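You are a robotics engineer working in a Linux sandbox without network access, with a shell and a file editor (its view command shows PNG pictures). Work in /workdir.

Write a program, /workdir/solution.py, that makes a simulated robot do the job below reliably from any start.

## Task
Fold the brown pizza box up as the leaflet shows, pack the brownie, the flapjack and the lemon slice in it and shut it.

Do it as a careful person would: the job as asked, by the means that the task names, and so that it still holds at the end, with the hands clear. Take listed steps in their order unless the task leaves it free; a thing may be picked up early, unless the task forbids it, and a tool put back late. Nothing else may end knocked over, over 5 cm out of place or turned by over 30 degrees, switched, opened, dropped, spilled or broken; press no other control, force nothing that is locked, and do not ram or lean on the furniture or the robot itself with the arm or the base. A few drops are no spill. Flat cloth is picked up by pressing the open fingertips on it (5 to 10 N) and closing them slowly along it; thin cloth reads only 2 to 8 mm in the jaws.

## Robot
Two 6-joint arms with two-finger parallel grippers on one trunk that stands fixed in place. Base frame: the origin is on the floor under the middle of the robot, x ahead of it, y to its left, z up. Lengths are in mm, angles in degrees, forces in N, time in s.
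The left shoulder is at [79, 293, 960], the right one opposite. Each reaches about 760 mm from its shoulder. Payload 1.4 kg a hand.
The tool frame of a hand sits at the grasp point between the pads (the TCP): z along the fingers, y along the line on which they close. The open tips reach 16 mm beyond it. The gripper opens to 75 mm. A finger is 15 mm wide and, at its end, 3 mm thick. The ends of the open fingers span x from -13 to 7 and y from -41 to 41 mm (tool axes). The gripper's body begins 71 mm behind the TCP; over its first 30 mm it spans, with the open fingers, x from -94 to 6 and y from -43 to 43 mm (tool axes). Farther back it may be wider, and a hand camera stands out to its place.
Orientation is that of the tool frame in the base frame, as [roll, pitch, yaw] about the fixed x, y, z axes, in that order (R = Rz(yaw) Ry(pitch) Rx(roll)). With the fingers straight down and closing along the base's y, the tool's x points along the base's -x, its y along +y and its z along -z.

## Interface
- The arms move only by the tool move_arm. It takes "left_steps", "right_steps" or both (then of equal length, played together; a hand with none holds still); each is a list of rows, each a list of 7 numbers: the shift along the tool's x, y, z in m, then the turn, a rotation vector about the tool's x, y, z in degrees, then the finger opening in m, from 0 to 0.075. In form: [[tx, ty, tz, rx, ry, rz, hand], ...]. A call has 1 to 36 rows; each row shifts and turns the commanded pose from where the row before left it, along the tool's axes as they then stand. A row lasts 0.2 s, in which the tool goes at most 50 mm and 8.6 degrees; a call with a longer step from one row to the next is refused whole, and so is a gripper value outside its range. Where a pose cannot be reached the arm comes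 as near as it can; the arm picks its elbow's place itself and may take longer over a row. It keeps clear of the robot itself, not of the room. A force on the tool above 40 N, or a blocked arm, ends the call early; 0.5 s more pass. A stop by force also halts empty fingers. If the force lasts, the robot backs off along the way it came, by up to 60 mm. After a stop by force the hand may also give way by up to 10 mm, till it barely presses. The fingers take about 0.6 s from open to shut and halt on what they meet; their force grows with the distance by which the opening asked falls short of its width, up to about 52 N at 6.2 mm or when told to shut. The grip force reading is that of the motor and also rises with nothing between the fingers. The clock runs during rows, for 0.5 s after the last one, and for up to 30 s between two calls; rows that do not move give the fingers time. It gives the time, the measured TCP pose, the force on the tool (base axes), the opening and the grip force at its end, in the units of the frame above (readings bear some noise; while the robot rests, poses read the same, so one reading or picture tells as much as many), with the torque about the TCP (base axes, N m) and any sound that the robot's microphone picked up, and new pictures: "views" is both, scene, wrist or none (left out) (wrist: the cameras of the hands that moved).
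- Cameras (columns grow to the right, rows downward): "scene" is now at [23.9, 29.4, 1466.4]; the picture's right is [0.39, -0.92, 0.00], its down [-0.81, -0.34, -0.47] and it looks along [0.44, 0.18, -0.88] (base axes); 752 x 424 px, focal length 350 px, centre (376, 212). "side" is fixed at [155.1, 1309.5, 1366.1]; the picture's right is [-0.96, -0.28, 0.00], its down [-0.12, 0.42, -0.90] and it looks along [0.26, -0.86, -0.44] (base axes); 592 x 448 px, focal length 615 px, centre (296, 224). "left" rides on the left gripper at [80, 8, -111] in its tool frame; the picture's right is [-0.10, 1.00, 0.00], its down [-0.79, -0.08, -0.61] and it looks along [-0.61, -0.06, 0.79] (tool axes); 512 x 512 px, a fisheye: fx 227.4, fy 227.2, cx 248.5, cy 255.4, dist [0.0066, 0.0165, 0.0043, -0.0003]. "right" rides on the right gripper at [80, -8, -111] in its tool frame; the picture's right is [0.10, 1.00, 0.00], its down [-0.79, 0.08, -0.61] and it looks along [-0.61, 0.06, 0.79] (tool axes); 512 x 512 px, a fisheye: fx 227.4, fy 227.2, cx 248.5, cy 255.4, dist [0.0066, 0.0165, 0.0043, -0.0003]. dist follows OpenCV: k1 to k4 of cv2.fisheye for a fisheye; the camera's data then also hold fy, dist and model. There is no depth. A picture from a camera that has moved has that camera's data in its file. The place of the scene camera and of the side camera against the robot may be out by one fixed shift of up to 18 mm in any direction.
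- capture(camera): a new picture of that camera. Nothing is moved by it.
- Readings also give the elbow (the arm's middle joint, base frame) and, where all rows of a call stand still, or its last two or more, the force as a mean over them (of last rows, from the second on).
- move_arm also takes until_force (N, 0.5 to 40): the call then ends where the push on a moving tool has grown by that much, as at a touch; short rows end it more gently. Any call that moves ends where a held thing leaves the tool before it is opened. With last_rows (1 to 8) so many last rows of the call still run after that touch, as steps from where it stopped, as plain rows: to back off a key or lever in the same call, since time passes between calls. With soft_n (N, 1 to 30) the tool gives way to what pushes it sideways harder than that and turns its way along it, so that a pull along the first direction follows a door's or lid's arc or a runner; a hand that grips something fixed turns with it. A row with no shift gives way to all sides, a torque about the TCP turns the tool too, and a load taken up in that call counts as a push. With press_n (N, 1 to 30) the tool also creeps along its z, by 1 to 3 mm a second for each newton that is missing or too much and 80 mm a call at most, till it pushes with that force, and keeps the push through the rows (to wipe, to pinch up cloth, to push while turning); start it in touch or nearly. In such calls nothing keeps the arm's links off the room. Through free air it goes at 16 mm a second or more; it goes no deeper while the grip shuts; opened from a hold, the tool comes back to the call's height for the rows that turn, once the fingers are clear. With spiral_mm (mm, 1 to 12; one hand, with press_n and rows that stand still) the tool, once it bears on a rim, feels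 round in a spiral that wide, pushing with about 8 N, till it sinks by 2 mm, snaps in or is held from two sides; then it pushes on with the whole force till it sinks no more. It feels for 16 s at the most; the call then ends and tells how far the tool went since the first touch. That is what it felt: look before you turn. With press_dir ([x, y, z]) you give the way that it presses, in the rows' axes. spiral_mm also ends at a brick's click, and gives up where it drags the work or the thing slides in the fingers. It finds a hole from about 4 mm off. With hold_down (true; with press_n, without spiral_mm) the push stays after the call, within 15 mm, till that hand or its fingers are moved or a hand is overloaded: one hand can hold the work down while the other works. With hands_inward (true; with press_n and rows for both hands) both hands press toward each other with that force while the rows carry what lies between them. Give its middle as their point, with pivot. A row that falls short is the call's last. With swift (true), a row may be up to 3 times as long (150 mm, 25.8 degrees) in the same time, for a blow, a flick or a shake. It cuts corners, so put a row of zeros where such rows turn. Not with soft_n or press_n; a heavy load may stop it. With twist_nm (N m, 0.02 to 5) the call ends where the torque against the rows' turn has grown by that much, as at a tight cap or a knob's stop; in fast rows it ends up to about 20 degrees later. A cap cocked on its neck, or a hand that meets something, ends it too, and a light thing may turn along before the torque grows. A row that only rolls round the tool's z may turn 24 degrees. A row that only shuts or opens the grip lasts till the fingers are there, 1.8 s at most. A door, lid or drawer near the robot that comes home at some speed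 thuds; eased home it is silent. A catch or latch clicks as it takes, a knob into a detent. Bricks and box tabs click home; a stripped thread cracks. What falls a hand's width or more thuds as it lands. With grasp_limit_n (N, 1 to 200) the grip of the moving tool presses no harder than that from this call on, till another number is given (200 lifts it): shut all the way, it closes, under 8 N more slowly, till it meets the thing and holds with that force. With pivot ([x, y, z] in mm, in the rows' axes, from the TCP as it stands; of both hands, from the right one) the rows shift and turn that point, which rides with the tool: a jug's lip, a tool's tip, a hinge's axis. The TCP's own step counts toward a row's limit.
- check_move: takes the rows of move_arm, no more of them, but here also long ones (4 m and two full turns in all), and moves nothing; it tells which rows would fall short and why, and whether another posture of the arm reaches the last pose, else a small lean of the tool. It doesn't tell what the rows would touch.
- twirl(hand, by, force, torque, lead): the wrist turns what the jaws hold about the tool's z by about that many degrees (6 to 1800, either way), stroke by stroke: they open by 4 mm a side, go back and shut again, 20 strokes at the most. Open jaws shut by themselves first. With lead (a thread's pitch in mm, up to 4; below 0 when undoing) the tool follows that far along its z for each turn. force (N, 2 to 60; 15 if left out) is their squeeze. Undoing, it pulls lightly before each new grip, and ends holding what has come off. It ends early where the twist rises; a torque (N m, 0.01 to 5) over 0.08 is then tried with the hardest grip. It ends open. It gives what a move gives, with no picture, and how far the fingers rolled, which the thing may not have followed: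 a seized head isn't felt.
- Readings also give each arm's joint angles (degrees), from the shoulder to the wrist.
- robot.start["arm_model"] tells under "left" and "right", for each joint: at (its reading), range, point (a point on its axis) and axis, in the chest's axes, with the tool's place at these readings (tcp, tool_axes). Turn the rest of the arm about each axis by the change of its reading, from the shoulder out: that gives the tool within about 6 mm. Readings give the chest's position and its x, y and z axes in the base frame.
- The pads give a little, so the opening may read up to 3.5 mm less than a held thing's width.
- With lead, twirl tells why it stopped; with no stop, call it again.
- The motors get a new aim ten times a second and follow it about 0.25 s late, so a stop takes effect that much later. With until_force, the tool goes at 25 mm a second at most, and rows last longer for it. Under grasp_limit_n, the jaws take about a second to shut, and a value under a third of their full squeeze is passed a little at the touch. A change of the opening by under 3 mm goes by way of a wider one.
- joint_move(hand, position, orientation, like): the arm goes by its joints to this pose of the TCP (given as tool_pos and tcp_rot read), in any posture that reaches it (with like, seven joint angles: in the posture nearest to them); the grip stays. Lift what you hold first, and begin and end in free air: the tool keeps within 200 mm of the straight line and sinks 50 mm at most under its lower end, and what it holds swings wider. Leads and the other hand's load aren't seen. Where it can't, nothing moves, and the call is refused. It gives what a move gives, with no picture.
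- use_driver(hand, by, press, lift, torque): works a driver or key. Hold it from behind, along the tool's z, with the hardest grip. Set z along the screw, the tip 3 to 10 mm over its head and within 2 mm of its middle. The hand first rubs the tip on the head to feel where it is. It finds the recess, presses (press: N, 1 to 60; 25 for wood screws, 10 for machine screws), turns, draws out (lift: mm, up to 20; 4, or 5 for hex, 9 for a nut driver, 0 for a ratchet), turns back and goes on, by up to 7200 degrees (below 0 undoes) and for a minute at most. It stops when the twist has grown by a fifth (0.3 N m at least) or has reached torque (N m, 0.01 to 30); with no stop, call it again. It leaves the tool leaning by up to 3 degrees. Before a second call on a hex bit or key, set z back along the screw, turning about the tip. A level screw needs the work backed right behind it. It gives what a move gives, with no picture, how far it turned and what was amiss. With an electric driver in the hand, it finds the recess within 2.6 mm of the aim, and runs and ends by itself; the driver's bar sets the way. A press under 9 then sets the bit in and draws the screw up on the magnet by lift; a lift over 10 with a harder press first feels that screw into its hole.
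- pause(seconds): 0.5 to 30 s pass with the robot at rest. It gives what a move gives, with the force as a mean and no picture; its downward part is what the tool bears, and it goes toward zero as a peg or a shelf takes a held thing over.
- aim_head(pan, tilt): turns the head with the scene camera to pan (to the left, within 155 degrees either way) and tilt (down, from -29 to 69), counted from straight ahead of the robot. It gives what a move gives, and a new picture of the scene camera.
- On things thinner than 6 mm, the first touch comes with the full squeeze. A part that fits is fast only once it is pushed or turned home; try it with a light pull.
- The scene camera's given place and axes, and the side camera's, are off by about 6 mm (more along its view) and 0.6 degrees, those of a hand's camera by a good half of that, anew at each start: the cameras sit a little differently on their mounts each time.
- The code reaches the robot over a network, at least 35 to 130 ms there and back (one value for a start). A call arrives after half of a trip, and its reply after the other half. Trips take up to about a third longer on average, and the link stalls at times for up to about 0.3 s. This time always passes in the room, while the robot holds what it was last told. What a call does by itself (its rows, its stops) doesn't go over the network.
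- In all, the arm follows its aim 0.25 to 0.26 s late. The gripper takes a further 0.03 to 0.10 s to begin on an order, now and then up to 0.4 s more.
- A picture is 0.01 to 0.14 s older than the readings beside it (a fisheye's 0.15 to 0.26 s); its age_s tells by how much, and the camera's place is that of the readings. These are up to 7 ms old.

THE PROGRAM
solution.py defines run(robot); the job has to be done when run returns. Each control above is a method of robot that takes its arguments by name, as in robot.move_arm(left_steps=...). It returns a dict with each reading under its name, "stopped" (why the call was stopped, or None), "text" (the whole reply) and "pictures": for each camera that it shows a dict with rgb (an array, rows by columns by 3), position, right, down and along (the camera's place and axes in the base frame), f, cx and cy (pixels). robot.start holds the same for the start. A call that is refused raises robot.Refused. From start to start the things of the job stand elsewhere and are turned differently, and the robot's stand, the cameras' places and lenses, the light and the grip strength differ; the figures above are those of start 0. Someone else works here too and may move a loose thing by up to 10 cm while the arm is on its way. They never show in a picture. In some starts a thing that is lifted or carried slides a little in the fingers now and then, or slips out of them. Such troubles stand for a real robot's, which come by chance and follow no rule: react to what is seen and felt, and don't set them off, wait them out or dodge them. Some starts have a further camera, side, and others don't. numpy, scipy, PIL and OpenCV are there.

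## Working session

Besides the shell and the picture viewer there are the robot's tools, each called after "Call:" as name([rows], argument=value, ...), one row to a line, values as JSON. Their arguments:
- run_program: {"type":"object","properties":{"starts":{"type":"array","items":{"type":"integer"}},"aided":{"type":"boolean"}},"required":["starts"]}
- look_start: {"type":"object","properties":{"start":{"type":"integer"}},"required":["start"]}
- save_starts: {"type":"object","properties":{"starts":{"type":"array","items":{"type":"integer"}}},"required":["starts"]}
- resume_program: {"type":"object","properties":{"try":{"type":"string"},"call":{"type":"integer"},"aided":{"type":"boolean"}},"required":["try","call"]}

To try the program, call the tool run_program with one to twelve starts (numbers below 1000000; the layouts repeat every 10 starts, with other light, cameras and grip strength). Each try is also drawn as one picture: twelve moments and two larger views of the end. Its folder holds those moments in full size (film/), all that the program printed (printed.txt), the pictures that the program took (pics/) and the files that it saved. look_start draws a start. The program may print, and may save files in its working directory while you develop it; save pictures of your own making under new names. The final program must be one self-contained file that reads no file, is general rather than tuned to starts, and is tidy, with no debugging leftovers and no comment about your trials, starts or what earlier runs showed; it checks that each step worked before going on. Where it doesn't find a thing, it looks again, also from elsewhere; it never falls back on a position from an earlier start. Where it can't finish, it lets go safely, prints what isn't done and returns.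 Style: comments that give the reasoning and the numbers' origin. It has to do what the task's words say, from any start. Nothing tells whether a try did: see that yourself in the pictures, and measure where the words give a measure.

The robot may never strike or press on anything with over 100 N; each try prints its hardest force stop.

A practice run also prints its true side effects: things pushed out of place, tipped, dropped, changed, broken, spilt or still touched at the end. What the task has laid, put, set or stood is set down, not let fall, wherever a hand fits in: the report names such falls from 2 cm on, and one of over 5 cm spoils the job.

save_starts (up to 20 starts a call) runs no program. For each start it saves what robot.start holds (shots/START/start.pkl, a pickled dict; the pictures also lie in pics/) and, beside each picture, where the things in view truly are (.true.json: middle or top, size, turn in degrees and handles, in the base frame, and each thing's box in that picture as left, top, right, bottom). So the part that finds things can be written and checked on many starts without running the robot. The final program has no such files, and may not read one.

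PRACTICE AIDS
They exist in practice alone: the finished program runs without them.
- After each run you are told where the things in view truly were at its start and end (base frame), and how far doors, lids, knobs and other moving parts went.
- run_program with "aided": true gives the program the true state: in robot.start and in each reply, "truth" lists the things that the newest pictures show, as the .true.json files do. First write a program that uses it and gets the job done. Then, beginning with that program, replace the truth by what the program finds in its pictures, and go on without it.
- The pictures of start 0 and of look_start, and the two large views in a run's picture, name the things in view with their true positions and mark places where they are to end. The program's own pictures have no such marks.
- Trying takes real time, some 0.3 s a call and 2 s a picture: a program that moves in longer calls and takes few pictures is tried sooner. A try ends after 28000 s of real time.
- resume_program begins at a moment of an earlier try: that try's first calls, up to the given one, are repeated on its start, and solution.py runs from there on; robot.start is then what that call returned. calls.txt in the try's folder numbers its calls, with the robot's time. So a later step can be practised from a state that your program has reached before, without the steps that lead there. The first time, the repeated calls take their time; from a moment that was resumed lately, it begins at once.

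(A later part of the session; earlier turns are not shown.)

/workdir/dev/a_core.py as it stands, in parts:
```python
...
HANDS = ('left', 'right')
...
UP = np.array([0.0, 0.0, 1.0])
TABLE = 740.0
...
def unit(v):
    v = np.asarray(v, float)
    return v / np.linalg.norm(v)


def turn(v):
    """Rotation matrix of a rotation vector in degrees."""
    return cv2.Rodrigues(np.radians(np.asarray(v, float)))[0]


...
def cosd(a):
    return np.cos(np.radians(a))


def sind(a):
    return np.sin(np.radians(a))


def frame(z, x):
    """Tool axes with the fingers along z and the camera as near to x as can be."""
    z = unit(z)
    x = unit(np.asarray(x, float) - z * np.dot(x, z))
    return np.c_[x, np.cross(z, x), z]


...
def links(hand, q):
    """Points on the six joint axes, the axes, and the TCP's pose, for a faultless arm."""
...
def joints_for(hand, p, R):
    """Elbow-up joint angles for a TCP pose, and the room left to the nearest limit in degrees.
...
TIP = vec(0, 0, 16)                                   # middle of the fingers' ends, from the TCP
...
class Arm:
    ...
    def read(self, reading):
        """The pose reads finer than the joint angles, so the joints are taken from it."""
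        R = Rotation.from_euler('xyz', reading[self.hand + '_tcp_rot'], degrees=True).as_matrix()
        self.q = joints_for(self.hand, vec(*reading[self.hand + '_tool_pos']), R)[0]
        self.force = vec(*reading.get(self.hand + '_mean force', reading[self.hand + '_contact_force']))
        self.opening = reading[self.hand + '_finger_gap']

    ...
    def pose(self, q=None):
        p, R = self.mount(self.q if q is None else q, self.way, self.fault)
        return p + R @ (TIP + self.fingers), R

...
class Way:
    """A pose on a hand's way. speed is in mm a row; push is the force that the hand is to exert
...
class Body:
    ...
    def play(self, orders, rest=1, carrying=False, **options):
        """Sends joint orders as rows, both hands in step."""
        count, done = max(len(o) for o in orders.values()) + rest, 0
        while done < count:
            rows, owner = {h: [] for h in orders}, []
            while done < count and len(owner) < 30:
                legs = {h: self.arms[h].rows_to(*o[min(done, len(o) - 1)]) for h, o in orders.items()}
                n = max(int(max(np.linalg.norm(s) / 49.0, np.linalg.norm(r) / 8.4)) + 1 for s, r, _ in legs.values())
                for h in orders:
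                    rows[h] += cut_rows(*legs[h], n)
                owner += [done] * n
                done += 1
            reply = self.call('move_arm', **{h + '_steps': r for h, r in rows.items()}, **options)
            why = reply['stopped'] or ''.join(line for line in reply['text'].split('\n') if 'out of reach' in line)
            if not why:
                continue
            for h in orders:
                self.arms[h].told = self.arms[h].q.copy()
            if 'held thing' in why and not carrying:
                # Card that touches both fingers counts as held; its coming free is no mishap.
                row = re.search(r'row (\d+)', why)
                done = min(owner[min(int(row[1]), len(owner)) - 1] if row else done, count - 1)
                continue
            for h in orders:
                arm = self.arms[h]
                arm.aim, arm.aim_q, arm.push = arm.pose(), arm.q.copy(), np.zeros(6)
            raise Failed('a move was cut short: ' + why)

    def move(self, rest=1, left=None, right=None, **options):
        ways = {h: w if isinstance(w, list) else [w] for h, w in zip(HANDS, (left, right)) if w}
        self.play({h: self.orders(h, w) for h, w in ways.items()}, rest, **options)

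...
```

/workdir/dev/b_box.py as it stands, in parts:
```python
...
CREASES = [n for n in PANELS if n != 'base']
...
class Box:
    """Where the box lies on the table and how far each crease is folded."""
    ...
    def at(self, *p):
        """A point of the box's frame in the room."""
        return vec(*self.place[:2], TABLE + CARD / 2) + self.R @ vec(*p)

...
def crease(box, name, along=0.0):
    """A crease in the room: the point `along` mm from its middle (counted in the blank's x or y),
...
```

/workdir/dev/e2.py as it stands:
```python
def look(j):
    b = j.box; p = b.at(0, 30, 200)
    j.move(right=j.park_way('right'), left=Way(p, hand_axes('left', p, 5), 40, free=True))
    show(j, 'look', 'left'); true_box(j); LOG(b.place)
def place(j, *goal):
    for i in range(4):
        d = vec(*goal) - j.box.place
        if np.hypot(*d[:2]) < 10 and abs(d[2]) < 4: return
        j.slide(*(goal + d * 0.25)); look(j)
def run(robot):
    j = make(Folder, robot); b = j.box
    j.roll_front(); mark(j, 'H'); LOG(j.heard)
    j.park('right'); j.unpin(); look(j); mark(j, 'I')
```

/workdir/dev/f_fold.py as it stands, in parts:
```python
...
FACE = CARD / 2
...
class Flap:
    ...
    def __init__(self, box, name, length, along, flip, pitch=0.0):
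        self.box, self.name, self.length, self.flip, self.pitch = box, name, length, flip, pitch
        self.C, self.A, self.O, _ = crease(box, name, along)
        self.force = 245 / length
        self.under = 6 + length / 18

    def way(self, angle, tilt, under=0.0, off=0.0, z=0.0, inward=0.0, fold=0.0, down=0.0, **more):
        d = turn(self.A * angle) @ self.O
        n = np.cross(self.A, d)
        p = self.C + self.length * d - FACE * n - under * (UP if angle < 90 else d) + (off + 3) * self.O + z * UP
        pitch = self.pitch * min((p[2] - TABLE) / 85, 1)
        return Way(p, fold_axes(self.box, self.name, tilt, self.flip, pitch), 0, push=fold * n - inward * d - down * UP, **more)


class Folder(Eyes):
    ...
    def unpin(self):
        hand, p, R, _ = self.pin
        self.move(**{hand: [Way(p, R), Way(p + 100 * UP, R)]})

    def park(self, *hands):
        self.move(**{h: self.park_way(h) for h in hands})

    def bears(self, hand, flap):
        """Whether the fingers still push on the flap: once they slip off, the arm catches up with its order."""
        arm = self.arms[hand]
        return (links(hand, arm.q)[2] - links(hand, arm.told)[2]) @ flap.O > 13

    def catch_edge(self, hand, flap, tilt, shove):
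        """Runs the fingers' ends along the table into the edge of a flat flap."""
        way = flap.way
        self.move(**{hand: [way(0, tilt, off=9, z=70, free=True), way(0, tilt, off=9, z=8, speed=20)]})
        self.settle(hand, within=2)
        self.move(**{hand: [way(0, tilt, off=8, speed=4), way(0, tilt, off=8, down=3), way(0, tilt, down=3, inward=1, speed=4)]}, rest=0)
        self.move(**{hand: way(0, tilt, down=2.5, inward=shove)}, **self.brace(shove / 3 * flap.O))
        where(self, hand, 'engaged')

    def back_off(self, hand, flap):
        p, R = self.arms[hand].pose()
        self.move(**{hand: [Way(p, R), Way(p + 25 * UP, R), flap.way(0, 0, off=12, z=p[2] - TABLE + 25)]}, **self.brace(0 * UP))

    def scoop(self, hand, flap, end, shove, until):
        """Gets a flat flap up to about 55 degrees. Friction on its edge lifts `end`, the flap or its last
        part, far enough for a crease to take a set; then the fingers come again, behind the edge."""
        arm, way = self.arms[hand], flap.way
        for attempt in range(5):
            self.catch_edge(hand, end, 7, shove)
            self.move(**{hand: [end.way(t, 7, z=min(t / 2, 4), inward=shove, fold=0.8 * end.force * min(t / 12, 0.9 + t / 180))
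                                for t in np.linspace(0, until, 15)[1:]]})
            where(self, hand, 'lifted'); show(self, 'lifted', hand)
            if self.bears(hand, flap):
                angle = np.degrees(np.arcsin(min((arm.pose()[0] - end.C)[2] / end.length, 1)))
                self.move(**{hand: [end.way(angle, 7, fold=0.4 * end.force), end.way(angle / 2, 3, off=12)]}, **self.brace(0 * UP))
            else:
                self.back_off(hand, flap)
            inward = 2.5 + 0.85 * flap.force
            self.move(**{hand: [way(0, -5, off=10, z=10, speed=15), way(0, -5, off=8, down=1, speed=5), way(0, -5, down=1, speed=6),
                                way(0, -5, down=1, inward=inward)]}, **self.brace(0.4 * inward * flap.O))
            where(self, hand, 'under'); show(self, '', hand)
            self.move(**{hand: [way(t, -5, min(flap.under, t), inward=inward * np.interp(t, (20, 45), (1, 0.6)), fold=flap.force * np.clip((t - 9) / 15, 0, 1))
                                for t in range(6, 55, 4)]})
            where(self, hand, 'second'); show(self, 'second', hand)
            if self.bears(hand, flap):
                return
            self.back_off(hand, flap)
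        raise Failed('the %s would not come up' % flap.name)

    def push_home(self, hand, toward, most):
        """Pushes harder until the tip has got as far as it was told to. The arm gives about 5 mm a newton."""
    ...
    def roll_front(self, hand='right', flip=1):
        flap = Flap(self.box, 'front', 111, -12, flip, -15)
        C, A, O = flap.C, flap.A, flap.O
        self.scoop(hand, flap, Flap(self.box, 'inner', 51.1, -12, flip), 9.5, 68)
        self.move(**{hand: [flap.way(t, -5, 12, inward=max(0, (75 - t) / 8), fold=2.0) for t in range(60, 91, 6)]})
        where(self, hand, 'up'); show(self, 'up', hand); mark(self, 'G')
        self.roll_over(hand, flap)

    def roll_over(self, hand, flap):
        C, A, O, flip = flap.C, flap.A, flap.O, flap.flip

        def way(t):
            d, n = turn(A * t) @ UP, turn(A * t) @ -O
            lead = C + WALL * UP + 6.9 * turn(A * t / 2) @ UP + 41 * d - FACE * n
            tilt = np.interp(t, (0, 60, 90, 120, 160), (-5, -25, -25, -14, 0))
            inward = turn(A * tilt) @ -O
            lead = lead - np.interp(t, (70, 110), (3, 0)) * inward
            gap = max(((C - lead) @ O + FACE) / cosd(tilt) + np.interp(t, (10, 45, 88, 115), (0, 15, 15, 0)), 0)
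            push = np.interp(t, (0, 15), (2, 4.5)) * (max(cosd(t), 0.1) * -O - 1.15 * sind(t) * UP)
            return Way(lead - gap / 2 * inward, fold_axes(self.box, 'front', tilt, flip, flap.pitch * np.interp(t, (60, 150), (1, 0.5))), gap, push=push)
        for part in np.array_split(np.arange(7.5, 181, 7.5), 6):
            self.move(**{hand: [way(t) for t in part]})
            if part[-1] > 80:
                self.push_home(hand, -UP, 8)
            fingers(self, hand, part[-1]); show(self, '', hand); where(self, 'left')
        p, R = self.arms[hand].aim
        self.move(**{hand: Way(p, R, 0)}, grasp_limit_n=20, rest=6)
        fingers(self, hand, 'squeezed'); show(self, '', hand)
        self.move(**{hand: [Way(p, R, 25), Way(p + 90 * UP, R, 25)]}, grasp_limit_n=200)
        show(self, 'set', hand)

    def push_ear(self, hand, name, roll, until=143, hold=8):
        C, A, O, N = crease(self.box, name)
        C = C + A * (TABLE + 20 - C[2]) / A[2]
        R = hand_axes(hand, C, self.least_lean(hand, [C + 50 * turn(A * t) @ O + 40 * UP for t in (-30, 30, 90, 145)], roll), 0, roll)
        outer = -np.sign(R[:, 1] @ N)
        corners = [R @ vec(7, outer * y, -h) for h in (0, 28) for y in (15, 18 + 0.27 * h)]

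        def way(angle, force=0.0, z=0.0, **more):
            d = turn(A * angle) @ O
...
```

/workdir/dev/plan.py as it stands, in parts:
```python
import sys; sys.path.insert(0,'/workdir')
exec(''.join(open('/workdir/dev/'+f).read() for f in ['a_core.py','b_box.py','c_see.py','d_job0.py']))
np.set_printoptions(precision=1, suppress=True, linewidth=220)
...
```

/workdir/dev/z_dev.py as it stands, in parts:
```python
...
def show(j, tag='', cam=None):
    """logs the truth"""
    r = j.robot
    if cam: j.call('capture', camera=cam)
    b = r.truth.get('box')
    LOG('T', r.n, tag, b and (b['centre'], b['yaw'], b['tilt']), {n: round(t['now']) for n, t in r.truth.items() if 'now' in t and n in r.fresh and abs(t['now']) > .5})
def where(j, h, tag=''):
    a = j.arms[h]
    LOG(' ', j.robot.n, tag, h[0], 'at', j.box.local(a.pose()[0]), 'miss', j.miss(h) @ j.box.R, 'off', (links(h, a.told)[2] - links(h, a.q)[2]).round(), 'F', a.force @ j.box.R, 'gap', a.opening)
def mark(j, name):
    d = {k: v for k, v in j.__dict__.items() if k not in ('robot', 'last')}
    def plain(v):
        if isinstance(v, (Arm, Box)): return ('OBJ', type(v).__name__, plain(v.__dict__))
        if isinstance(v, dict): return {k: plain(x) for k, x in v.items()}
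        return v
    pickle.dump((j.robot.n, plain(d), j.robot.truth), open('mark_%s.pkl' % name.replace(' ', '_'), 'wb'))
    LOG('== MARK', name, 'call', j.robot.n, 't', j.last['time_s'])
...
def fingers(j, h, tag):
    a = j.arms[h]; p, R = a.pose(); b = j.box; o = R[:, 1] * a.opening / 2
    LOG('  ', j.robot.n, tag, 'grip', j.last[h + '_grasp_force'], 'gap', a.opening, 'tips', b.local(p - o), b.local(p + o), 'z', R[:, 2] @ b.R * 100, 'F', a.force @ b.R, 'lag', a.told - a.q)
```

```bash
cd /workdir/dev; python3 - <<'E'
s=open('a_core.py').read()
s=s.replace("""            for h in orders:
                self.arms[h].told = self.arms[h].q.copy()
            if 'held thing' in why and not carrying:
""","""            if reply['stopped']:      # a stop lets both arms go slack
                orders = {h: orders.get(h, [(arm.told, arm.gap)]) for h, arm in self.arms.items()}
            for h in orders:
                self.arms[h].told = self.arms[h].q.copy()
            if 'held thing' in why and not carrying:
""")
open('a_core.py','w').write(s)
s=open('f_fold.py').read()
s=s.replace("def scoop(self, hand, flap, end, shove, until):","def scoop(self, hand, flap, end, shove, until, rise=4):").replace("z=min(t / 2, 4), inward=shove","z=min(t / 2, rise), inward=shove").replace("9.5, 68)","9.5, 54, 13)")
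s=s.replace("; where(self, 'left')\n","\n            if part[-1] == 90:\n                self.unpin()\n                self.park('left'); mark(self, 'G2')\n")
open('f_fold.py','w').write(s)
E
sed -i "s/j.park('right'); j.unpin(); look(j)/look(j)/" e2.py
../mk -r 054 F f_fold.py e2.py && ./dry
```

```text
resume 054_start4 call 195
right run:921 roll_front:774 scoop:729 11 [422. -49. 793.] [34. 61. 53. 71. 96. 26.]
right run:921 roll_front:777 roll_over:802 7 [415.  19. 843.] [40. 56. 49. 70. 94. 32.]
left run:922 look:912 13 [415. 142. 941.] [24. 33. 67. 74. 88. -1.]
right run:922 look:912 12 [436. -33. 862.] [33. 51. 54. 70. 94. 29.]
dry ok
```

Call:
resume_program(try="054_start4", call=195, aided=true)

```text
start 4: the program ran to its end; ended at 427 s after 38 calls; force stops 0; side effects: none; picture: runs/059_start4/film.png
truly, at the start (base frame, mm): brown pizza box middle [389.0, 133.0, 741.0], turned -11.0 degrees; brownie middle [327.0, -165.0, 750.0], turned 137.0 degrees; brown pizza box inside top [389.0, 135.0, 743.0], turned -11.0 degrees; flapjack middle [475.0, -177.0, 750.0], turned 128.0 degrees; lemon slice middle [594.0, -144.0, 750.0], turned 126.0 degrees; brown pizza box left side middle [273.0, 156.0, 741.0], turned to 0.0 degrees (shut 90.0, open 0.0); brown pizza box back wall middle [412.0, 254.0, 741.0], turned to -0.0 degrees (shut 90.0, open 0.0); brown pizza box left back ear middle [296.0, 276.0, 741.0], turned to 0.0 degrees (shut 90.0, open 0.0); brown pizza box right side middle [505.0, 110.0, 741.0], turned to 0.0 degrees (shut 90.0, open 0.0); brown pizza box front wall middle [365.0, 12.0, 741.0], turned to -0.0 degrees (shut 90.0, open 0.0); brown pizza box left front ear middle [249.0, 35.0, 741.0],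 turned to -0.0 degrees (shut 90.0, open 0.0); brown pizza box right back ear middle [528.0, 230.0, 741.0], turned to 0.0 degrees (shut 90.0, open 0.0); brown pizza box wall top middle [359.0, -17.0, 741.0], turned to -0.0 degrees (shut 90.0, open 0.0); brown pizza box lid middle [435.0, 370.0, 741.0], turned to 0.0 degrees (shut 90.0, open 0.0); brown pizza box left lid wing middle [330.0, 394.0, 741.0], turned to 0.0 degrees (shut 90.0, open 0.0); brown pizza box inner wall middle [353.0, -46.0, 741.0], turned to -0.0 degrees (shut 90.0, open 0.0)
truly, at the end (base frame, mm): brown pizza box middle [427.0, 156.0, 742.0], turned 8.0 degrees; brownie middle [327.0, -165.0, 750.0], turned 137.0 degrees; brown pizza box inside top [426.0, 158.0, 743.0], turned 8.0 degrees; flapjack middle [475.0, -177.0, 750.0], turned 128.0 degrees; lemon slice middle [594.0, -144.0, 750.0], turned 126.0 degrees; brown pizza box inner wall middle [447.0, 6.0, 805.0], turned to 1.4 degrees (shut 90.0, open 0.0); brown pizza box left front ear middle [375.0, 53.0, 771.0], turned to 84.9 degrees (shut 90.0, open 0.0); brown pizza box left side middle [333.0, 143.0, 768.0], turned to 84.7 degrees (shut 90.0, open 0.0); brown pizza box wall top middle [446.0, 18.0, 778.0], turned to 24.3 degrees (shut 90.0, open 0.0); brown pizza box right front ear middle [503.0, 72.0, 770.0], turned to 87.9 degrees (shut 90.0, open 0.0); brown pizza box right side middle [519.0, 169.0, 768.0], turned to 86.8 degrees (shut 90.0, open 0.0); brown pizza box front wall middle [443.0, 40.0, 758.0], turned to 39.3 degrees (shut 90.0, open 0.0); brown pizza box left back ear middle [349.0, 242.0, 771.0], turned to 85.3 degrees (shut 90.0, open 0.0); brown pizza box right back ear middle [477.0, 260.0, 770.0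], turned to 84.7 degrees (shut 90.0, open 0.0); brown pizza box back wall middle [410.0, 278.0, 742.0], turned to -0.0 degrees (shut 90.0, open 0.0); brown pizza box lid middle [393.0, 395.0, 741.0], turned to 0.0 degrees (shut 90.0, open 0.0)
truly, parts that move: brown pizza box left side turns from 90 (shut) to 0 (open) degrees: 0 at the start, 0 to 87.8 on the way, 84.7 at the end; brown pizza box back wall turns from 90 (shut) to 0 (open) degrees: -0 at the start, -0 to 0.1 on the way, -0 at the end; brown pizza box left back ear turns from 90 (shut) to 0 (open) degrees: 0 at the start, 0 to 85.7 on the way, 85.3 at the end; brown pizza box right side turns from 90 (shut) to 0 (open) degrees: 0 at the start, 0 to 87 on the way, 86.8 at the end; brown pizza box front wall turns from 90 (shut) to 0 (open) degrees: -0 at the start, -0 to 83.7 on the way, 39.3 at the end; brown pizza box left front ear turns from 90 (shut) to 0 (open) degrees: -0 at the start, -0 to 90.2 on the way, 84.9 at the end; brown pizza box right back ear turns from 90 (shut) to 0 (open) degrees: 0 at the start, 0 to 85.1 on the way, 84.7 at the end; brown pizza box wall top turns from 90 (shut) to 0 (open) degrees: -0 at the start, -0.1 to 46.6 on the way, 24.3 at the end
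```

```bash
cd /workdir; ./lg 170 | sed 's/be. [89].,*//g'
```

```text
 201 engaged r at [-9.1 -205.8 -0.3] miss [2.9 4.8 1.3] off [-6. 54. -8.] F [-3.9 -12.2 4.2] gap 0
 202 lifted r at [-9.6 -178.2 48.8] miss [2.4 12.6 -4.7] off [-6. 47. -10.] F [-5.7 -10.3 5.1] gap 0
T 203 lifted ([423, 107, 741], 5, 0) {side- 88,  side+ 87, fe- 90,  top 46, inner 15, fe+ 88}
 205 under r at [-15.8 -203. -0.2] miss [-3.8 7.6 1.2] off [0. 20. -4.] F [-6.4 -5.4 2.9] gap 0
T 206 ([423, 108, 741], 5, 0) {side- 88,  side+ 87, fe- 90,  top 25, inner 1, fe+ 88}
 207 second r at [-13. -155.4 73.6] miss [-1. 10.7 -3.1] off [10. 16. 22.] F [-0.1 -2.4 -2.7] gap 0
T 208 second ([423, 108, 741], 5, 0) {side- 88,  side+ 87, front 25, fe- 90,  top 47, inner 8, fe+ 88}
 209 up r at [-13.1 -95.9 99.] miss [-1.1 5.2 0.] off [-0. 9. -2.] F [-6. -5.3 -0.6] gap 0
T 210 up ([423, 108, 741], 5, 0) {side- 88,  side+ 87, front 64, fe- 90,  top 45, inner 8, fe+ 88}
== MARK G call 210 t 398.3
 211 30 grip 0.1 gap 29.1 tips [-13.9 -90.8 88.3] [-14.2 -63.1 97.2] z [25.6 29.9 -91.9] F [5.8 3.1 1.] lag [-0.3 -1.3 1. -1. -1.3 0.5]
T 212 ([423, 108, 741], 5, 0) {side- 88,  side+ 87, front 84, fe- 90,  top 44, inner 7, fe+ 89}
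 213 60 grip 0.4 gap 56.1 tips [-22.6 -126. 38.6] [-20.7 -74.2 59.9] z [22.3 36.3 -90.5] F [0.8 -1.6 3.5] lag [0.6 0.9 0.5 -1.7 -2.1 0.7]
T 214 ([423, 108, 741], 5, 0) {side- 88,  side+ 87, front 51, fe- 90,  top 24, inner 1, fe+ 88}
 215 90 grip 1.6 gap 64.6 tips [-23.9 -128.8 16.6] [-22.7 -68.5 39.8] z [18. 35. -91.9] F [-5.3 -4.9 5.6] lag [0.4 1.8 -0.8 -1.1 -1.3 0.1]
T 216 ([423, 108, 741], 5, 0) {side- 88,  side+ 87, front 39, fe- 90,  top 29, inner 2, fe+ 88}
== MARK G2 call 218 t 408.8
 219 120 grip 0.4 gap 45 tips [-18. -101.3 15.6] [-18.7 -57.5 25.6] z [15.5 22.3 -96.2] F [-5.6 -4. 1.3] lag [0.2 1.6 -0.7 1.5 0.9 0.1]
T 220 ([421, 142, 742], 7, 0) {side- 88,  side+ 87, front 39, fe- 83,  top 29, inner 3, fe+ 88}
 221 150 grip 1.3 gap 30.2 tips [-15. -91.9 16.1] [-15.1 -61.8 18.5] z [12.5 8.1 -98.9] F [-6. -4.9 2.2] lag [0. 1.8 -0.8 1.1 1.4 0.4]
T 222 ([423, 159, 741], 7, 0) {side- 86,  side+ 87, front 41, fe- 83,  top 32, inner 3, fe+ 88}
 226 180 grip 14.2 gap 10.6 tips [-13.1 -75.6 27.7] [-13.2 -65. 28.7] z [13.7 9.3 -98.6] F [2.8 4. 11.8] lag [-1.1 2.8 2. -0.3 4.4 -0.9]
T 227 ([425, 156, 741], 8, 0) {side- 85,  side+ 87, front 58, fe- 85,  top 27, inner 1, fe+ 88}
 228 squeezed grip 17.7 gap 9.8 tips [-12.7 -74. 29.7] [-12.8 -64.2 30.6] z [13.8 10. -98.5] F [2.5 5.1 4.6] lag [-1.2 0.5 0.8 0.8 4.6 -1.]
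T 229 ([425, 156, 741], 8, 0) {side- 85,  side+ 87, front 60, fe- 85,  top 26, fe+ 88}
T 231 set ([427, 156, 742], 8, 0) {side- 85,  side+ 87, front 39, fe- 85,  top 24, inner 1, fe+ 88}
== MARK H call 231 t 422.4

T 233 look ([427, 156, 742], 8, 0) {side- 85,  side+ 87, front 39, fe- 85,  top 24, inner 1, fe+ 88}
[421.7 162.6 8.7]
== MARK I call 233 t 426.5
```

```bash
cd /workdir/dev; python3 - <<'E'
s=open('f_fold.py').read()
s=s.replace("9.5, 54, 13)","9.5, 50, 9)").replace("self.under = 6 + length / 18","self.under = min(length / 5.5, 25)")
s=s.replace("flap.way(t, -5, 12, inward=max(0, (75 - t) / 8)","flap.way(t, -5, 20, inward=max(0, (80 - t) / 10)")
s=s.replace("+ 41 * d - FACE","+ 37 * d - FACE").replace("(2, 4.5)) * (max","(2, 5.2)) * (max")
open('f_fold.py','w').write(s)
E
../mk -r 054 F f_fold.py e2.py
```

```text
resume 054_start4 call 195
```

Call:
resume_program(try="054_start4", call=195, aided=true)

```text
start 4: the program ran to its end; ended at 430 s after 41 calls; force stops 0; side effects: bake box front is still touched; bake box inner is still touched; picture: runs/060_start4/film.png
truly, at the start (base frame, mm): brown pizza box middle [389.0, 133.0, 741.0], turned -11.0 degrees; brownie middle [327.0, -165.0, 750.0], turned 137.0 degrees; brown pizza box inside top [389.0, 135.0, 743.0], turned -11.0 degrees; flapjack middle [475.0, -177.0, 750.0], turned 128.0 degrees; lemon slice middle [594.0, -144.0, 750.0], turned 126.0 degrees; brown pizza box left side middle [273.0, 156.0, 741.0], turned to 0.0 degrees (shut 90.0, open 0.0); brown pizza box back wall middle [412.0, 254.0, 741.0], turned to -0.0 degrees (shut 90.0, open 0.0); brown pizza box left back ear middle [296.0, 276.0, 741.0], turned to 0.0 degrees (shut 90.0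, open 0.0); brown pizza box right side middle [505.0, 110.0, 741.0], turned to 0.0 degrees (shut 90.0, open 0.0); brown pizza box front wall middle [365.0, 12.0, 741.0], turned to -0.0 degrees (shut 90.0, open 0.0); brown pizza box left front ear middle [249.0, 35.0, 741.0], turned to -0.0 degrees (shut 90.0, open 0.0); brown pizza box right back ear middle [528.0, 230.0, 741.0], turned to 0.0 degrees (shut 90.0, open 0.0); brown pizza box wall top middle [359.0, -17.0, 741.0], turned to -0.0 degrees (shut 90.0, open 0.0); brown pizza box lid middle [435.0, 370.0, 741.0], turned to 0.0 degrees (shut 90.0, open 0.0); brown pizza box left lid wing middle [330.0, 394.0, 741.0], turned to 0.0 degrees (shut 90.0, open 0.0); brown pizza box inner wall middle [353.0, -46.0, 741.0], turned to -0.0 degrees (shut 90.0, open 0.0)
truly, at the end (base frame, mm): brown pizza box middle [318.0, -386.0, 899.0], turned -32.0 degrees; brownie middle [327.0, -165.0, 750.0], turned 137.0 degrees; brown pizza box inside top [319.0, -384.0, 899.0], turned -32.0 degrees; flapjack middle [475.0, -177.0, 750.0], turned 128.0 degrees; lemon slice middle [594.0, -144.0, 750.0], turned 126.0 degrees; brown pizza box wall top middle [281.0, -439.0, 988.0], turned to 72.2 degrees (shut 90.0, open 0.0); brown pizza box front wall middle [275.0, -451.0, 964.0], turned to 87.2 degrees (shut 90.0, open 0.0); brown pizza box inner wall middle [286.0, -433.0, 962.0], turned to 76.7 degrees (shut 90.0, open 0.0); brown pizza box left front ear middle [224.0, -414.0, 960.0], turned to 89.4 degrees (shut 90.0, open 0.0); brown pizza box right front ear middle [330.0, -481.0, 963.0], turned to 89.4 degrees (shut 90.0, open 0.0); brown pizza box left side middle [246.0, -327.0, 921.0], turned to 89.8 degrees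 (shut 90.0, open 0.0); brown pizza box right side middle [401.0, -425.0, 925.0], turned to 89.7 degrees (shut 90.0, open 0.0); brown pizza box left back ear middle [318.0, -270.0, 882.0], turned to 85.1 degrees (shut 90.0, open 0.0); brown pizza box right back ear middle [423.0, -336.0, 885.0], turned to 84.5 degrees (shut 90.0, open 0.0); brown pizza box back wall middle [379.0, -291.0, 849.0], turned to 2.1 degrees (shut 90.0, open 0.0); brown pizza box lid flap middle [496.0, -108.0, 769.0], turned to 0.3 degrees (shut 90.0, open 0.0)
truly, parts that move: brown pizza box left side turns from 90 (shut) to 0 (open) degrees: 0 at the start, 0 to 90.1 on the way, 89.8 at the end; brown pizza box back wall turns from 90 (shut) to 0 (open) degrees: -0 at the start, -0 to 2.1 on the way, 2.1 at the end; brown pizza box left back ear turns from 90 (shut) to 0 (open) degrees: 0 at the start, 0 to 85.7 on the way, 85.1 at the end; brown pizza box right side turns from 90 (shut) to 0 (open) degrees: 0 at the start, 0 to 90.1 on the way, 89.7 at the end; brown pizza box front wall turns from 90 (shut) to 0 (open) degrees: -0 at the start, -0 to 90.5 on the way, 87.2 at the end; brown pizza box left front ear turns from 90 (shut) to 0 (open) degrees: -0 at the start, -0 to 90.2 on the way, 89.4 at the end; brown pizza box right back ear turns from 90 (shut) to 0 (open) degrees: 0 at the start, 0 to 85.1 on the way, 84.5 at the end; brown pizza box wall top turns from 90 (shut) to 0 (open) degrees: -0 at the start, -0.1 to 97.3 on the way, 72.2 at the end
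```

```bash
cd /workdir; ./lg 170 | sed 's/be. [89].,*//g'
```

```text
 201 engaged r at [-9.1 -205.8 -0.3] miss [2.9 4.8 1.3] off [-6. 54. -8.] F [-3.9 -12.2 4.2] gap 0
 202 lifted r at [-9.7 -190.4 43.7] miss [2.3 3.1 -3.5] off [-7. 57. -9.] F [-6.3 -13. 3.6] gap 0
T 203 lifted ([423, 108, 741], 5, 0) {side- 88,  side+ 87, front 8, fe- 90,  top 18, inner 15, fe+ 88}
 205 under r at [-15.1 -205.6 -0.2] miss [-3.1 5. 1.2] off [-1. 22. -4.] F [-3.5 -5.3 3.5] gap 0
T 206 ([423, 108, 741], 5, 0) {side- 88,  side+ 87, fe- 90,  top 4, fe+ 88}
 207 second r at [-16.1 -172.7 67.6] miss [-4.1 -6.7 -1.1] off [10. 32. 18.] F [-0.2 -4.7 -0.3] gap 0
T 208 second ([423, 108, 741], 5, 0) {side- 88,  side+ 87, front 21, fe- 90,  top 27, inner 14, fe+ 88}
 209 up r at [-13.8 -94.8 95.2] miss [-1.8 6.2 4.2] off [0. 8. -6.] F [-6.2 -6.4 1.6] gap 0
T 210 up ([423, 108, 741], 5, 0) {side- 88,  side+ 87, front 62, fe- 90,  top 48, inner 11, fe+ 88}
== MARK G call 210 t 398.6
 211 30 grip 0.1 gap 26.7 tips [-13.2 -87.1 85.6] [-13.8 -61.8 94.2] z [25.8 31.6 -91.3] F [5.5 2.8 0.4] lag [-0.2 -1.2 0.8 -0.5 -1. 0.5]
T 212 ([423, 108, 741], 5, 0) {side- 88,  side+ 87, front 89, fe- 90,  top 38, inner 7, fe+ 90}
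 213 60 grip 0.7 gap 51.8 tips [-16.3 -100.8 54.3] [-16.7 -54.7 77.9] z [24.7 44.2 -86.2] F [0.4 0.1 5.] lag [-0.5 1.6 1.3 1.1 0.8 -0.1]
T 214 ([423, 108, 741], 5, 0) {side- 88,  side+ 87, front 90, fe- 90,  top 51, inner 11, fe+ 91}
 215 90 grip 1.3 gap 61 tips [-14.7 -105.5 25.3] [-14.9 -50.5 51.6] z [20.3 42.3 -88.3] F [-2.9 0.4 3.4] lag [-0.5 1.7 0.6 3.3 1.8 -1.4]
T 216 ([423, 108, 741], 5, 0) {side- 89,  side+ 89, front 88, fe- 89,  top 87, inner 12, fe+ 89}
== MARK G2 call 218 t 409.5
 219 120 grip 1.9 gap 41.4 tips [-16.3 -97.2 25.] [-16.6 -57.1 35.1] z [15.8 24.2 -95.7] F [-5.7 -4.8 5.1] lag [0.3 2.4 -0.2 1.3 1.8 -0.4]
T 220 ([422, 106, 741], 5, 0) {side- 90,  side+ 90, front 88, fe- 90,  top 97, inner 26, fe+ 90}
 223 150 grip 1.5 gap 28.1 tips [-15.1 -92.8 22.6] [-15.1 -64.7 24.6] z [12.2 7.3 -99.] F [-5.6 -5. 5.3] lag [0. 2.4 0.4 -0.1 1.3 0.4]
T 224 ([423, 111, 741], 5, 0) {side- 90,  side+ 90, front 89, fe- 90,  top 97, inner 51, fe+ 90}
 229 180 grip 31.2 gap 13.2 tips [-11. -86.7 22.3] [-11.2 -73.5 23.2] z [13.3 6.5 -98.9] F [-0.5 0.6 6.5] lag [-0.5 1.5 1.6 -0.2 3.2 -0.3]
T 230 ([425, 118, 741], 6, 0) {side- 90,  side+ 90, front 89, fe- 90,  top 74, inner 97, fe+ 90}
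 231 squeezed grip 22 gap 13.1 tips [-10.1 -87.6 23.2] [-10.2 -74.5 24.] z [13.7 6.4 -98.9] F [1.4 2.1 0.6] lag [-0.6 -0.6 0.5 0.9 3.1 -0.4]
T 232 ([425, 117, 741], 6, 0) {side- 90,  side+ 90, front 89, fe- 90,  top 74, inner 98, fe+ 90}
T 234 set ([424, 93, 806], 7, 13) {side- 90, back 2,  side+ 90, front 88, fe- 90,  top 73, inner 80, fe+ 90}
== MARK H call 234 t 426.1

T 236 look ([318, -386, 899], -32, 24) {side- 90, back 2,  side+ 90, front 87, fe- 89,  top 72, inner 77, fe+ 89}
[312.7 -379.4 -31.4]
== MARK I call 236 t 430.2
```

```bash
cd /workdir/dev; python3 - <<'E'
s=open('f_fold.py').read()
a=s.index("        for part in np.array_split(np.arange(7.5, 181"); b=s.index("    def push_ear")
s=s[:a]+'''        arm = self.arms[hand]
        for part in np.array_split(np.arange(7.5, 151, 7.5), 5):
            self.move(**{hand: [way(t) for t in part]})
            if part[-1] > 80:
                self.push_home(hand, -UP, 8)
            fingers(self, hand, part[-1]); show(self, '', hand)
            if part[-1] == 90:
                self.unpin()
                self.park('left'); mark(self, 'G2')
        p, R = arm.pose()[0], way(180).R
        p = p + O * ((C - p) @ O - 9)
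        p[2] = TABLE + 7
        self.move(**{hand: [Way(p, R, 20, speed=4, push=-9 * UP)]}, rest=2)
        fingers(self, hand, 'low'); show(self, '', hand)
        p = p + 4 * O
        self.move(**{hand: [Way(p, R, 20), Way(p, R, 0)]}, rest=6)
        fingers(self, hand, 'squeezed'); show(self, '', hand)
        self.move(**{hand: Way(p, R, 45)}, rest=3)
        fingers(self, hand, 'open'); show(self, '', hand)
        self.move(**{hand: Way(p + 90 * UP, R)})
        show(self, 'set', hand)

'''+s[b:]
open('f_fold.py','w').write(s)
E
../mk -r 054 F f_fold.py e2.py; ./dry
```

```text
resume 054_start4 call 195
right run:929 roll_front:777 roll_over:810 8 [415.  20. 837.] [40. 56. 50. 69. 94. 32.]
left run:930 look:920 13 [415. 142. 941.] [24. 33. 67. 74. 88. -1.]
right run:930 look:920 13 [436. -32. 856.] [33. 51. 55. 69. 94. 29.]
dry ok
```

Call:
resume_program(try="054_start4", call=195, aided=true)

```text
start 4: the program ran to its end; ended at 428 s after 38 calls; force stops 0; side effects: none; picture: runs/061_start4/film.png
truly, at the start (base frame, mm): brown pizza box middle [389.0, 133.0, 741.0], turned -11.0 degrees; brownie middle [327.0, -165.0, 750.0], turned 137.0 degrees; brown pizza box inside top [389.0, 135.0, 743.0], turned -11.0 degrees; flapjack middle [475.0, -177.0, 750.0], turned 128.0 degrees; lemon slice middle [594.0, -144.0, 750.0], turned 126.0 degrees; brown pizza box left side middle [273.0, 156.0, 741.0], turned to 0.0 degrees (shut 90.0, open 0.0); brown pizza box back wall middle [412.0, 254.0, 741.0], turned to -0.0 degrees (shut 90.0, open 0.0); brown pizza box left back ear middle [296.0, 276.0, 741.0], turned to 0.0 degrees (shut 90.0, open 0.0); brown pizza box right side middle [505.0, 110.0, 741.0], turned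 to 0.0 degrees (shut 90.0, open 0.0); brown pizza box front wall middle [365.0, 12.0, 741.0], turned to -0.0 degrees (shut 90.0, open 0.0); brown pizza box left front ear middle [249.0, 35.0, 741.0], turned to -0.0 degrees (shut 90.0, open 0.0); brown pizza box right back ear middle [528.0, 230.0, 741.0], turned to 0.0 degrees (shut 90.0, open 0.0); brown pizza box wall top middle [359.0, -17.0, 741.0], turned to -0.0 degrees (shut 90.0, open 0.0); brown pizza box lid middle [435.0, 370.0, 741.0], turned to 0.0 degrees (shut 90.0, open 0.0); brown pizza box left lid wing middle [330.0, 394.0, 741.0], turned to 0.0 degrees (shut 90.0, open 0.0); brown pizza box inner wall middle [353.0, -46.0, 741.0], turned to -0.0 degrees (shut 90.0, open 0.0)
truly, at the end (base frame, mm): brown pizza box middle [427.0, 115.0, 741.0], turned 6.0 degrees; brownie middle [327.0, -165.0, 750.0], turned 137.0 degrees; brown pizza box inside top [427.0, 116.0, 743.0], turned 6.0 degrees; flapjack middle [475.0, -177.0, 750.0], turned 128.0 degrees; lemon slice middle [594.0, -144.0, 750.0], turned 126.0 degrees; brown pizza box wall top middle [437.0, 22.0, 795.0], turned to 77.4 degrees (shut 90.0, open 0.0); brown pizza box left side middle [336.0, 105.0, 768.0], turned to 88.6 degrees (shut 90.0, open 0.0); brown pizza box left back ear middle [355.0, 204.0, 769.0], turned to 85.0 degrees (shut 90.0, open 0.0); brown pizza box right side middle [519.0, 124.0, 768.0], turned to 88.6 degrees (shut 90.0, open 0.0); brown pizza box inner wall middle [436.0, 25.0, 770.0], turned to 101.6 degrees (shut 90.0, open 0.0); brown pizza box right back ear middle [480.0, 216.0, 769.0], turned to 84.4 degrees (shut 90.0, open 0.0); brown pizza box front wall middle [437.0, 18.0, 768.0], turned to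 89.6 degrees (shut 90.0, open 0.0); brown pizza box left front ear middle [374.0, 15.0, 769.0], turned to 89.6 degrees (shut 90.0, open 0.0); brown pizza box right front ear middle [499.0, 28.0, 769.0], turned to 89.6 degrees (shut 90.0, open 0.0); brown pizza box back wall middle [415.0, 237.0, 742.0], turned to 0.0 degrees (shut 90.0, open 0.0); brown pizza box lid middle [403.0, 355.0, 742.0], turned to -0.1 degrees (shut 90.0, open 0.0)
truly, parts that move: brown pizza box left side turns from 90 (shut) to 0 (open) degrees: 0 at the start, 0 to 90 on the way, 88.6 at the end; brown pizza box back wall turns from 90 (shut) to 0 (open) degrees: -0 at the start, -2 to 0.1 on the way, 0 at the end; brown pizza box left back ear turns from 90 (shut) to 0 (open) degrees: 0 at the start, 0 to 85.7 on the way, 85 at the end; brown pizza box right side turns from 90 (shut) to 0 (open) degrees: 0 at the start, 0 to 90 on the way, 88.6 at the end; brown pizza box front wall turns from 90 (shut) to 0 (open) degrees: -0 at the start, -0 to 90.5 on the way, 89.6 at the end; brown pizza box left front ear turns from 90 (shut) to 0 (open) degrees: -0 at the start, -0 to 90.2 on the way, 89.6 at the end; brown pizza box right back ear turns from 90 (shut) to 0 (open) degrees: 0 at the start, 0 to 85.1 on the way, 84.4 at the end; brown pizza box wall top turns from 90 (shut) to 0 (open) degrees: -0 at the start, -0.1 to 97.3 on the way, 77.4 at the end
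```

```bash
cd /workdir; ./lg 170 | sed 's/be. [89].,*//g' | tail -n +9
```

```text
T 210 up ([423, 108, 741], 5, 0) {side- 88,  side+ 87, front 61, fe- 90,  top 48, inner 11, fe+ 88}
== MARK G call 210 t 398.5
 211 30 grip 0.1 gap 26.7 tips [-13. -86.6 85.6] [-13.6 -61.3 94.] z [25.9 30.9 -91.5] F [5.6 3.1 0.6] lag [-0.4 -1.4 1.2 -0.8 -1.4 0.4]
T 212 ([423, 108, 741], 5, 0) {side- 88,  side+ 87, front 89, fe- 90,  top 39, inner 7, fe+ 90}
 213 60 grip 0.6 gap 51.9 tips [-16.8 -101.4 53.7] [-17.1 -55.2 77.3] z [24.7 44.1 -86.3] F [0.6 -0.1 4.9] lag [-0.5 1.7 1.1 1.2 0.7 -0.1]
T 214 ([423, 108, 741], 5, 0) {side- 88,  side+ 87, front 90, fe- 90,  top 51, inner 11, fe+ 91}
 215 90 grip 1.4 gap 61 tips [-15. -105.6 26.2] [-15.2 -50.6 52.6] z [20.5 42.4 -88.2] F [-3.1 0.2 3.7] lag [-0.5 2. 0.3 3.5 1.8 -1.5]
T 216 ([423, 108, 741], 5, 0) {side- 89,  side+ 89, front 88, fe- 90,  top 85, inner 12, fe+ 90}
== MARK G2 call 218 t 409.5
 219 120 grip 0.6 gap 41.7 tips [-15.4 -95.3 26.2] [-15.8 -55. 36.8] z [16.6 25.1 -95.4] F [-4.7 -3.7 4.6] lag [0.2 2.7 -0.6 2.1 2. -0.4]
T 220 ([423, 108, 741], 5, 0) {side- 90,  side+ 90, front 88, fe- 90,  top 97, inner 23, fe+ 90}
 222 150 grip 2.1 gap 30.7 tips [-13.3 -93.7 22.4] [-13.3 -63. 24.6] z [12.9 7.1 -98.9] F [-1.6 -2. 4.4] lag [0. 2.1 0.5 0.1 0.9 0.3]
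T 223 ([424, 110, 741], 5, 0) {side- 90,  side+ 90, front 88, fe- 90,  top 96, inner 48, fe+ 90}
 224 low grip 15.5 gap 21.3 tips [-13.4 -91.8 17.] [-13.4 -70.5 17.8] z [12.1 3.6 -99.2] F [-4.8 -5.1 13.9] lag [0.5 4.9 1.6 -1.1 3. 0.5]
T 225 ([424, 112, 741], 5, 0) {side- 90,  side+ 90, front 89, fe- 90,  top 97, inner 63, fe+ 90}
 226 squeezed grip 55 gap 8.5 tips [-9.6 -88.9 19.2] [-9.7 -80.4 19.6] z [14.3 4.5 -98.9] F [4. 3.3 3.2] lag [-0.3 -0. 0.9 -0.4 2. -0.1]
T 227 ([427, 115, 744], 6, 2) {side- 88, back -2,  side+ 88, front 90, fe- 90,  top 74, inner 107, fe+ 90}
 228 open grip 0.1 gap 45.6 tips [-9.5 -114.2 14.4] [-9.9 -68.6 15.] z [15.2 1.4 -98.8] F [1.3 1.2 0.4] lag [-0.3 -0. -0.1 0.1 0.3 -0.]
T 229 ([427, 115, 741], 6, 0) {side- 89,  side+ 89, front 90, fe- 90,  top 77, inner 102, fe+ 90}
T 231 set ([427, 115, 741], 6, 0) {side- 89,  side+ 89, front 90, fe- 90,  top 77, inner 102, fe+ 90}
== MARK H call 231 t 423.8

T 233 look ([427, 115, 741], 6, 0) {side- 89,  side+ 89, front 90, fe- 90,  top 77, inner 102, fe+ 90}
[421.7 121.6 6.7]
== MARK I call 233 t 428.1
```

```bash
cd /workdir/dev; cat > o12.py <<'E'
exec(open('plan.py').read())
import itertools
def mk(x,y,yaw,back,lid,**k):
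    b=Box(x,y,yaw); b.angles.update({'side+':90,'side-':90,'front':90,'top':90,'inner':90,'back':back,'lid':lid}); 
    for n in CREASES:
        if 'ear' in n: b.angles[n]=88
    b.angles.update(k); return b
def wing(b,name,t,beta):
    C,A,O,N=crease(b,name,50); U=unit(crease(b,name,60)[0]-C); d=turn(A*t)@O
    return C+33*d, frame(-U*cosd(beta)-d*sind(beta),-d)
def flap(b,t,along,flip,pitch):
    C,A,O,N=crease(b,'flap',along); d=turn(A*t)@O
    return C+14*d, frame(-d,A*flip)@turn((0,pitch,0))
def room(h,p,R):
    q,r=joints_for(h,p-R@TIP,R); P=links(h,q)[0]; return min(r,(np.hypot(*(P[3]-P[0])[:2])-170)/3)
res=[]
for x,y,yaw in itertools.product((400,435),(0,40,80,120),(0,10,20,30,40)):
    out=[]
    for name in ('wing+','wing-'):
        best=(-99,)
        for lid,beta in itertools.product((0,15,30),(5,15,25)):
            b=mk(x,y,yaw,55,lid)
            r=min(room('left',*wing(b,name,t,beta)) for t in (35,70,110,155))
            best=max(best,(round(r),lid,beta))
        out.append(best)
    best=(-99,)
    for lid,flip,pitch in itertools.product((0,15,30),(1,-1),(-20,0,20)):
        b=mk(x,y,yaw,55,lid); best=max(best,(round(min(room('left',*flap(b,t,0,flip,pitch)) for t in (20,50,90,120))),lid,flip,pitch))
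    out.append(best)
    p=b.at(-10,-93,20); rr=max(room('right',p,frame(-UP,-b.R[:,0])@turn((0,pt,0))) for pt in (0,-15))
    res.append((min(o[0] for o in out),x,y,yaw,out,round(rr)))
for r in sorted(res,reverse=True)[:22]: print(r)
E
time python3 o12.py
```

```text
(-23, 400, 120, 10, [(-17, 30, 5), (6, 30, 5), (-23, 0, -1, -20)], 43)
(-26, 400, 120, 0, [(-26, 30, 5), (0, 30, 15), (3, 0, -1, -20)], 48)
(-27, 400, 40, 20, [(0, 15, 5), (18, 30, 5), (-27, 0, 1, 20)], 58)
(-28, 435, 120, 40, [(11, 15, 5), (19, 30, 5), (-28, 0, 1, 20)], -2)
(-28, 435, 120, 10, [(-28, 15, 5), (12, 30, 5), (-27, 0, -1, -20)], 26)
(-28, 400, 120, 20, [(-4, 30, 5), (11, 30, 5), (-28, 0, -1, -20)], 35)
(-28, 400, 80, 30, [(7, 15, 15), (19, 30, 5), (-28, 0, 1, 20)], 43)
(-29, 435, 80, 30, [(5, 15, 5), (17, 30, 5), (-29, 0, 1, 20)], 25)
(-29, 400, 80, 40, [(12, 30, 5), (19, 30, 5), (-29, 0, 1, 20)], 33)
(-29, 400, 80, 0, [(-29, 30, 5), (7, 30, 5), (-20, 0, -1, -20)], 54)
(-30, 400, 80, 10, [(-16, 30, 5), (15, 30, 5), (-30, 0, -1, -20)], 54)
(-31, 435, 120, 30, [(-2, 30, 5), (18, 30, 5), (-31, 0, 1, 20)], 8)
(-31, 435, 40, 20, [(-2, 15, 5), (16, 30, 5), (-31, 0, 1, 20)], 49)
(-31, 400, 120, 40, [(12, 30, 5), (20, 30, 5), (-31, 0, 1, 0)], 16)
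(-31, 400, 120, 30, [(6, 30, 5), (18, 30, 5), (-31, 0, -1, -20)], 26)
(-31, 400, 40, 30, [(14, 15, 5), (18, 30, 5), (-31, 0, 1, 20)], 56)
(-31, 400, 40, 0, [(-25, 15, 5), (14, 30, 5), (-31, 0, -1, -20)], 59)
(-33, 435, 80, 40, [(19, 15, 5), (22, 15, 15), (-33, 0, 1, 20)], 14)
(-33, 400, 80, 20, [(-2, 30, 5), (19, 30, 5), (-33, 0, -1, -20)], 53)
(-33, 400, 0, 20, [(7, 15, 5), (16, 30, 5), (-33, 0, 1, 20)], 61)
(-34, 435, 120, 20, [(-16, 30, 5), (17, 30, 5), (-34, 0, -1, -20)], 18)
(-34, 400, 40, 40, [(17, 15, 15), (25, 15, 15), (-34, 0, 1, 20)], 48)
real	0m4.103s
user	0m4.119s
sys	0m0.060s
```

```bash
cd /workdir/dev; python3 - <<'E'
exec(open('o12.py').read().split('res=[]')[0])
res=[]
for x,y,yaw in itertools.product((400,435),(0,60,120),(-15,0,15,35)):
  for h in HANDS:
    best=(-99,)
    for back,flip,pitch in itertools.product((55,40,25),(1,-1),(-50,-35,-20,0,20,35,50)):
        r=min(room(h,*flap(mk(x,y,yaw,np.interp(t,(50,120),(55,back)),0),t,0,flip,pitch)) for t in (30,60,90,120))
        best=max(best,(round(min(r,18)+back/10),round(r),back,flip,pitch))
    res.append((best,h,x,y,yaw))
for r in sorted(res,reverse=True)[:14]: print(r)
for t in (30,60,90,120):
    p,R=flap(mk(420,60,15,np.interp(t,(50,120),(55,40)),0),t,0,1,0); print(t,p,joints_for('left',p-R@TIP,R),joints_for('right',p-R@TIP,R))
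E
```

```text
((24, 19, 55, -1, -35), 'left', 435, 120, -15)
((24, 19, 55, -1, -35), 'left', 435, 60, -15)
((24, 18, 55, -1, -50), 'right', 435, 0, 35)
((23, 18, 55, -1, -50), 'left', 435, 0, -15)
((22, 31, 40, -1, -50), 'right', 400, 0, 35)
((22, 30, 40, -1, -35), 'left', 400, 60, -15)
((22, 26, 40, -1, -20), 'left', 400, 120, -15)
((22, 25, 40, -1, -35), 'left', 435, 120, 0)
((22, 24, 40, -1, -35), 'left', 400, 0, -15)
((22, 19, 40, -1, -20), 'left', 435, 120, 15)
((22, 19, 40, -1, -20), 'left', 400, 120, 15)
((22, 19, 40, -1, -35), 'left', 400, 120, 0)
((22, 18, 40, -1, -35), 'left', 435, 60, 0)
((21, 17, 40, -1, -20), 'left', 400, 60, 0)
30 [359.6 285.5 949. ] (array([   2.4,   -4.4,  112.4,   70.5,   85.2, -162.5]), np.float64(-44.54258899457659)) (array([  66.8,   68.7,   13.8,  101.5,   93.1, -128.1]), np.float64(-112.1728986473604))
60 [359.5 285.9 942.8] (array([  18.8,    8.4,  104.1,   80.7,  108.8, -144. ]), np.float64(-25.97523806011847)) (array([  61.5,   67.5,   13.8,   81.8,   74.5, -131.2]), np.float64(-49.59575997306214))
90 [355.5 300.9 922.4] (array([  25.7,   23.6,  101.7,   89.1,  123.3, -128.7]), np.float64(-10.725909035368375)) (array([  58.1,   60.2,   39.8,   44.4,   58.1, -126.3]), np.float64(-8.340175526678038))
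120 [351.5 315.5 898.2] (array([  28.8,   43.6,   98.4,  100.3,  132.7, -109.6]), np.float64(-12.272351909212048)) (array([  56.2,   55.5,   74.9,  -11.5,   45. , -111.3]), np.float64(6.678116236983328))
```

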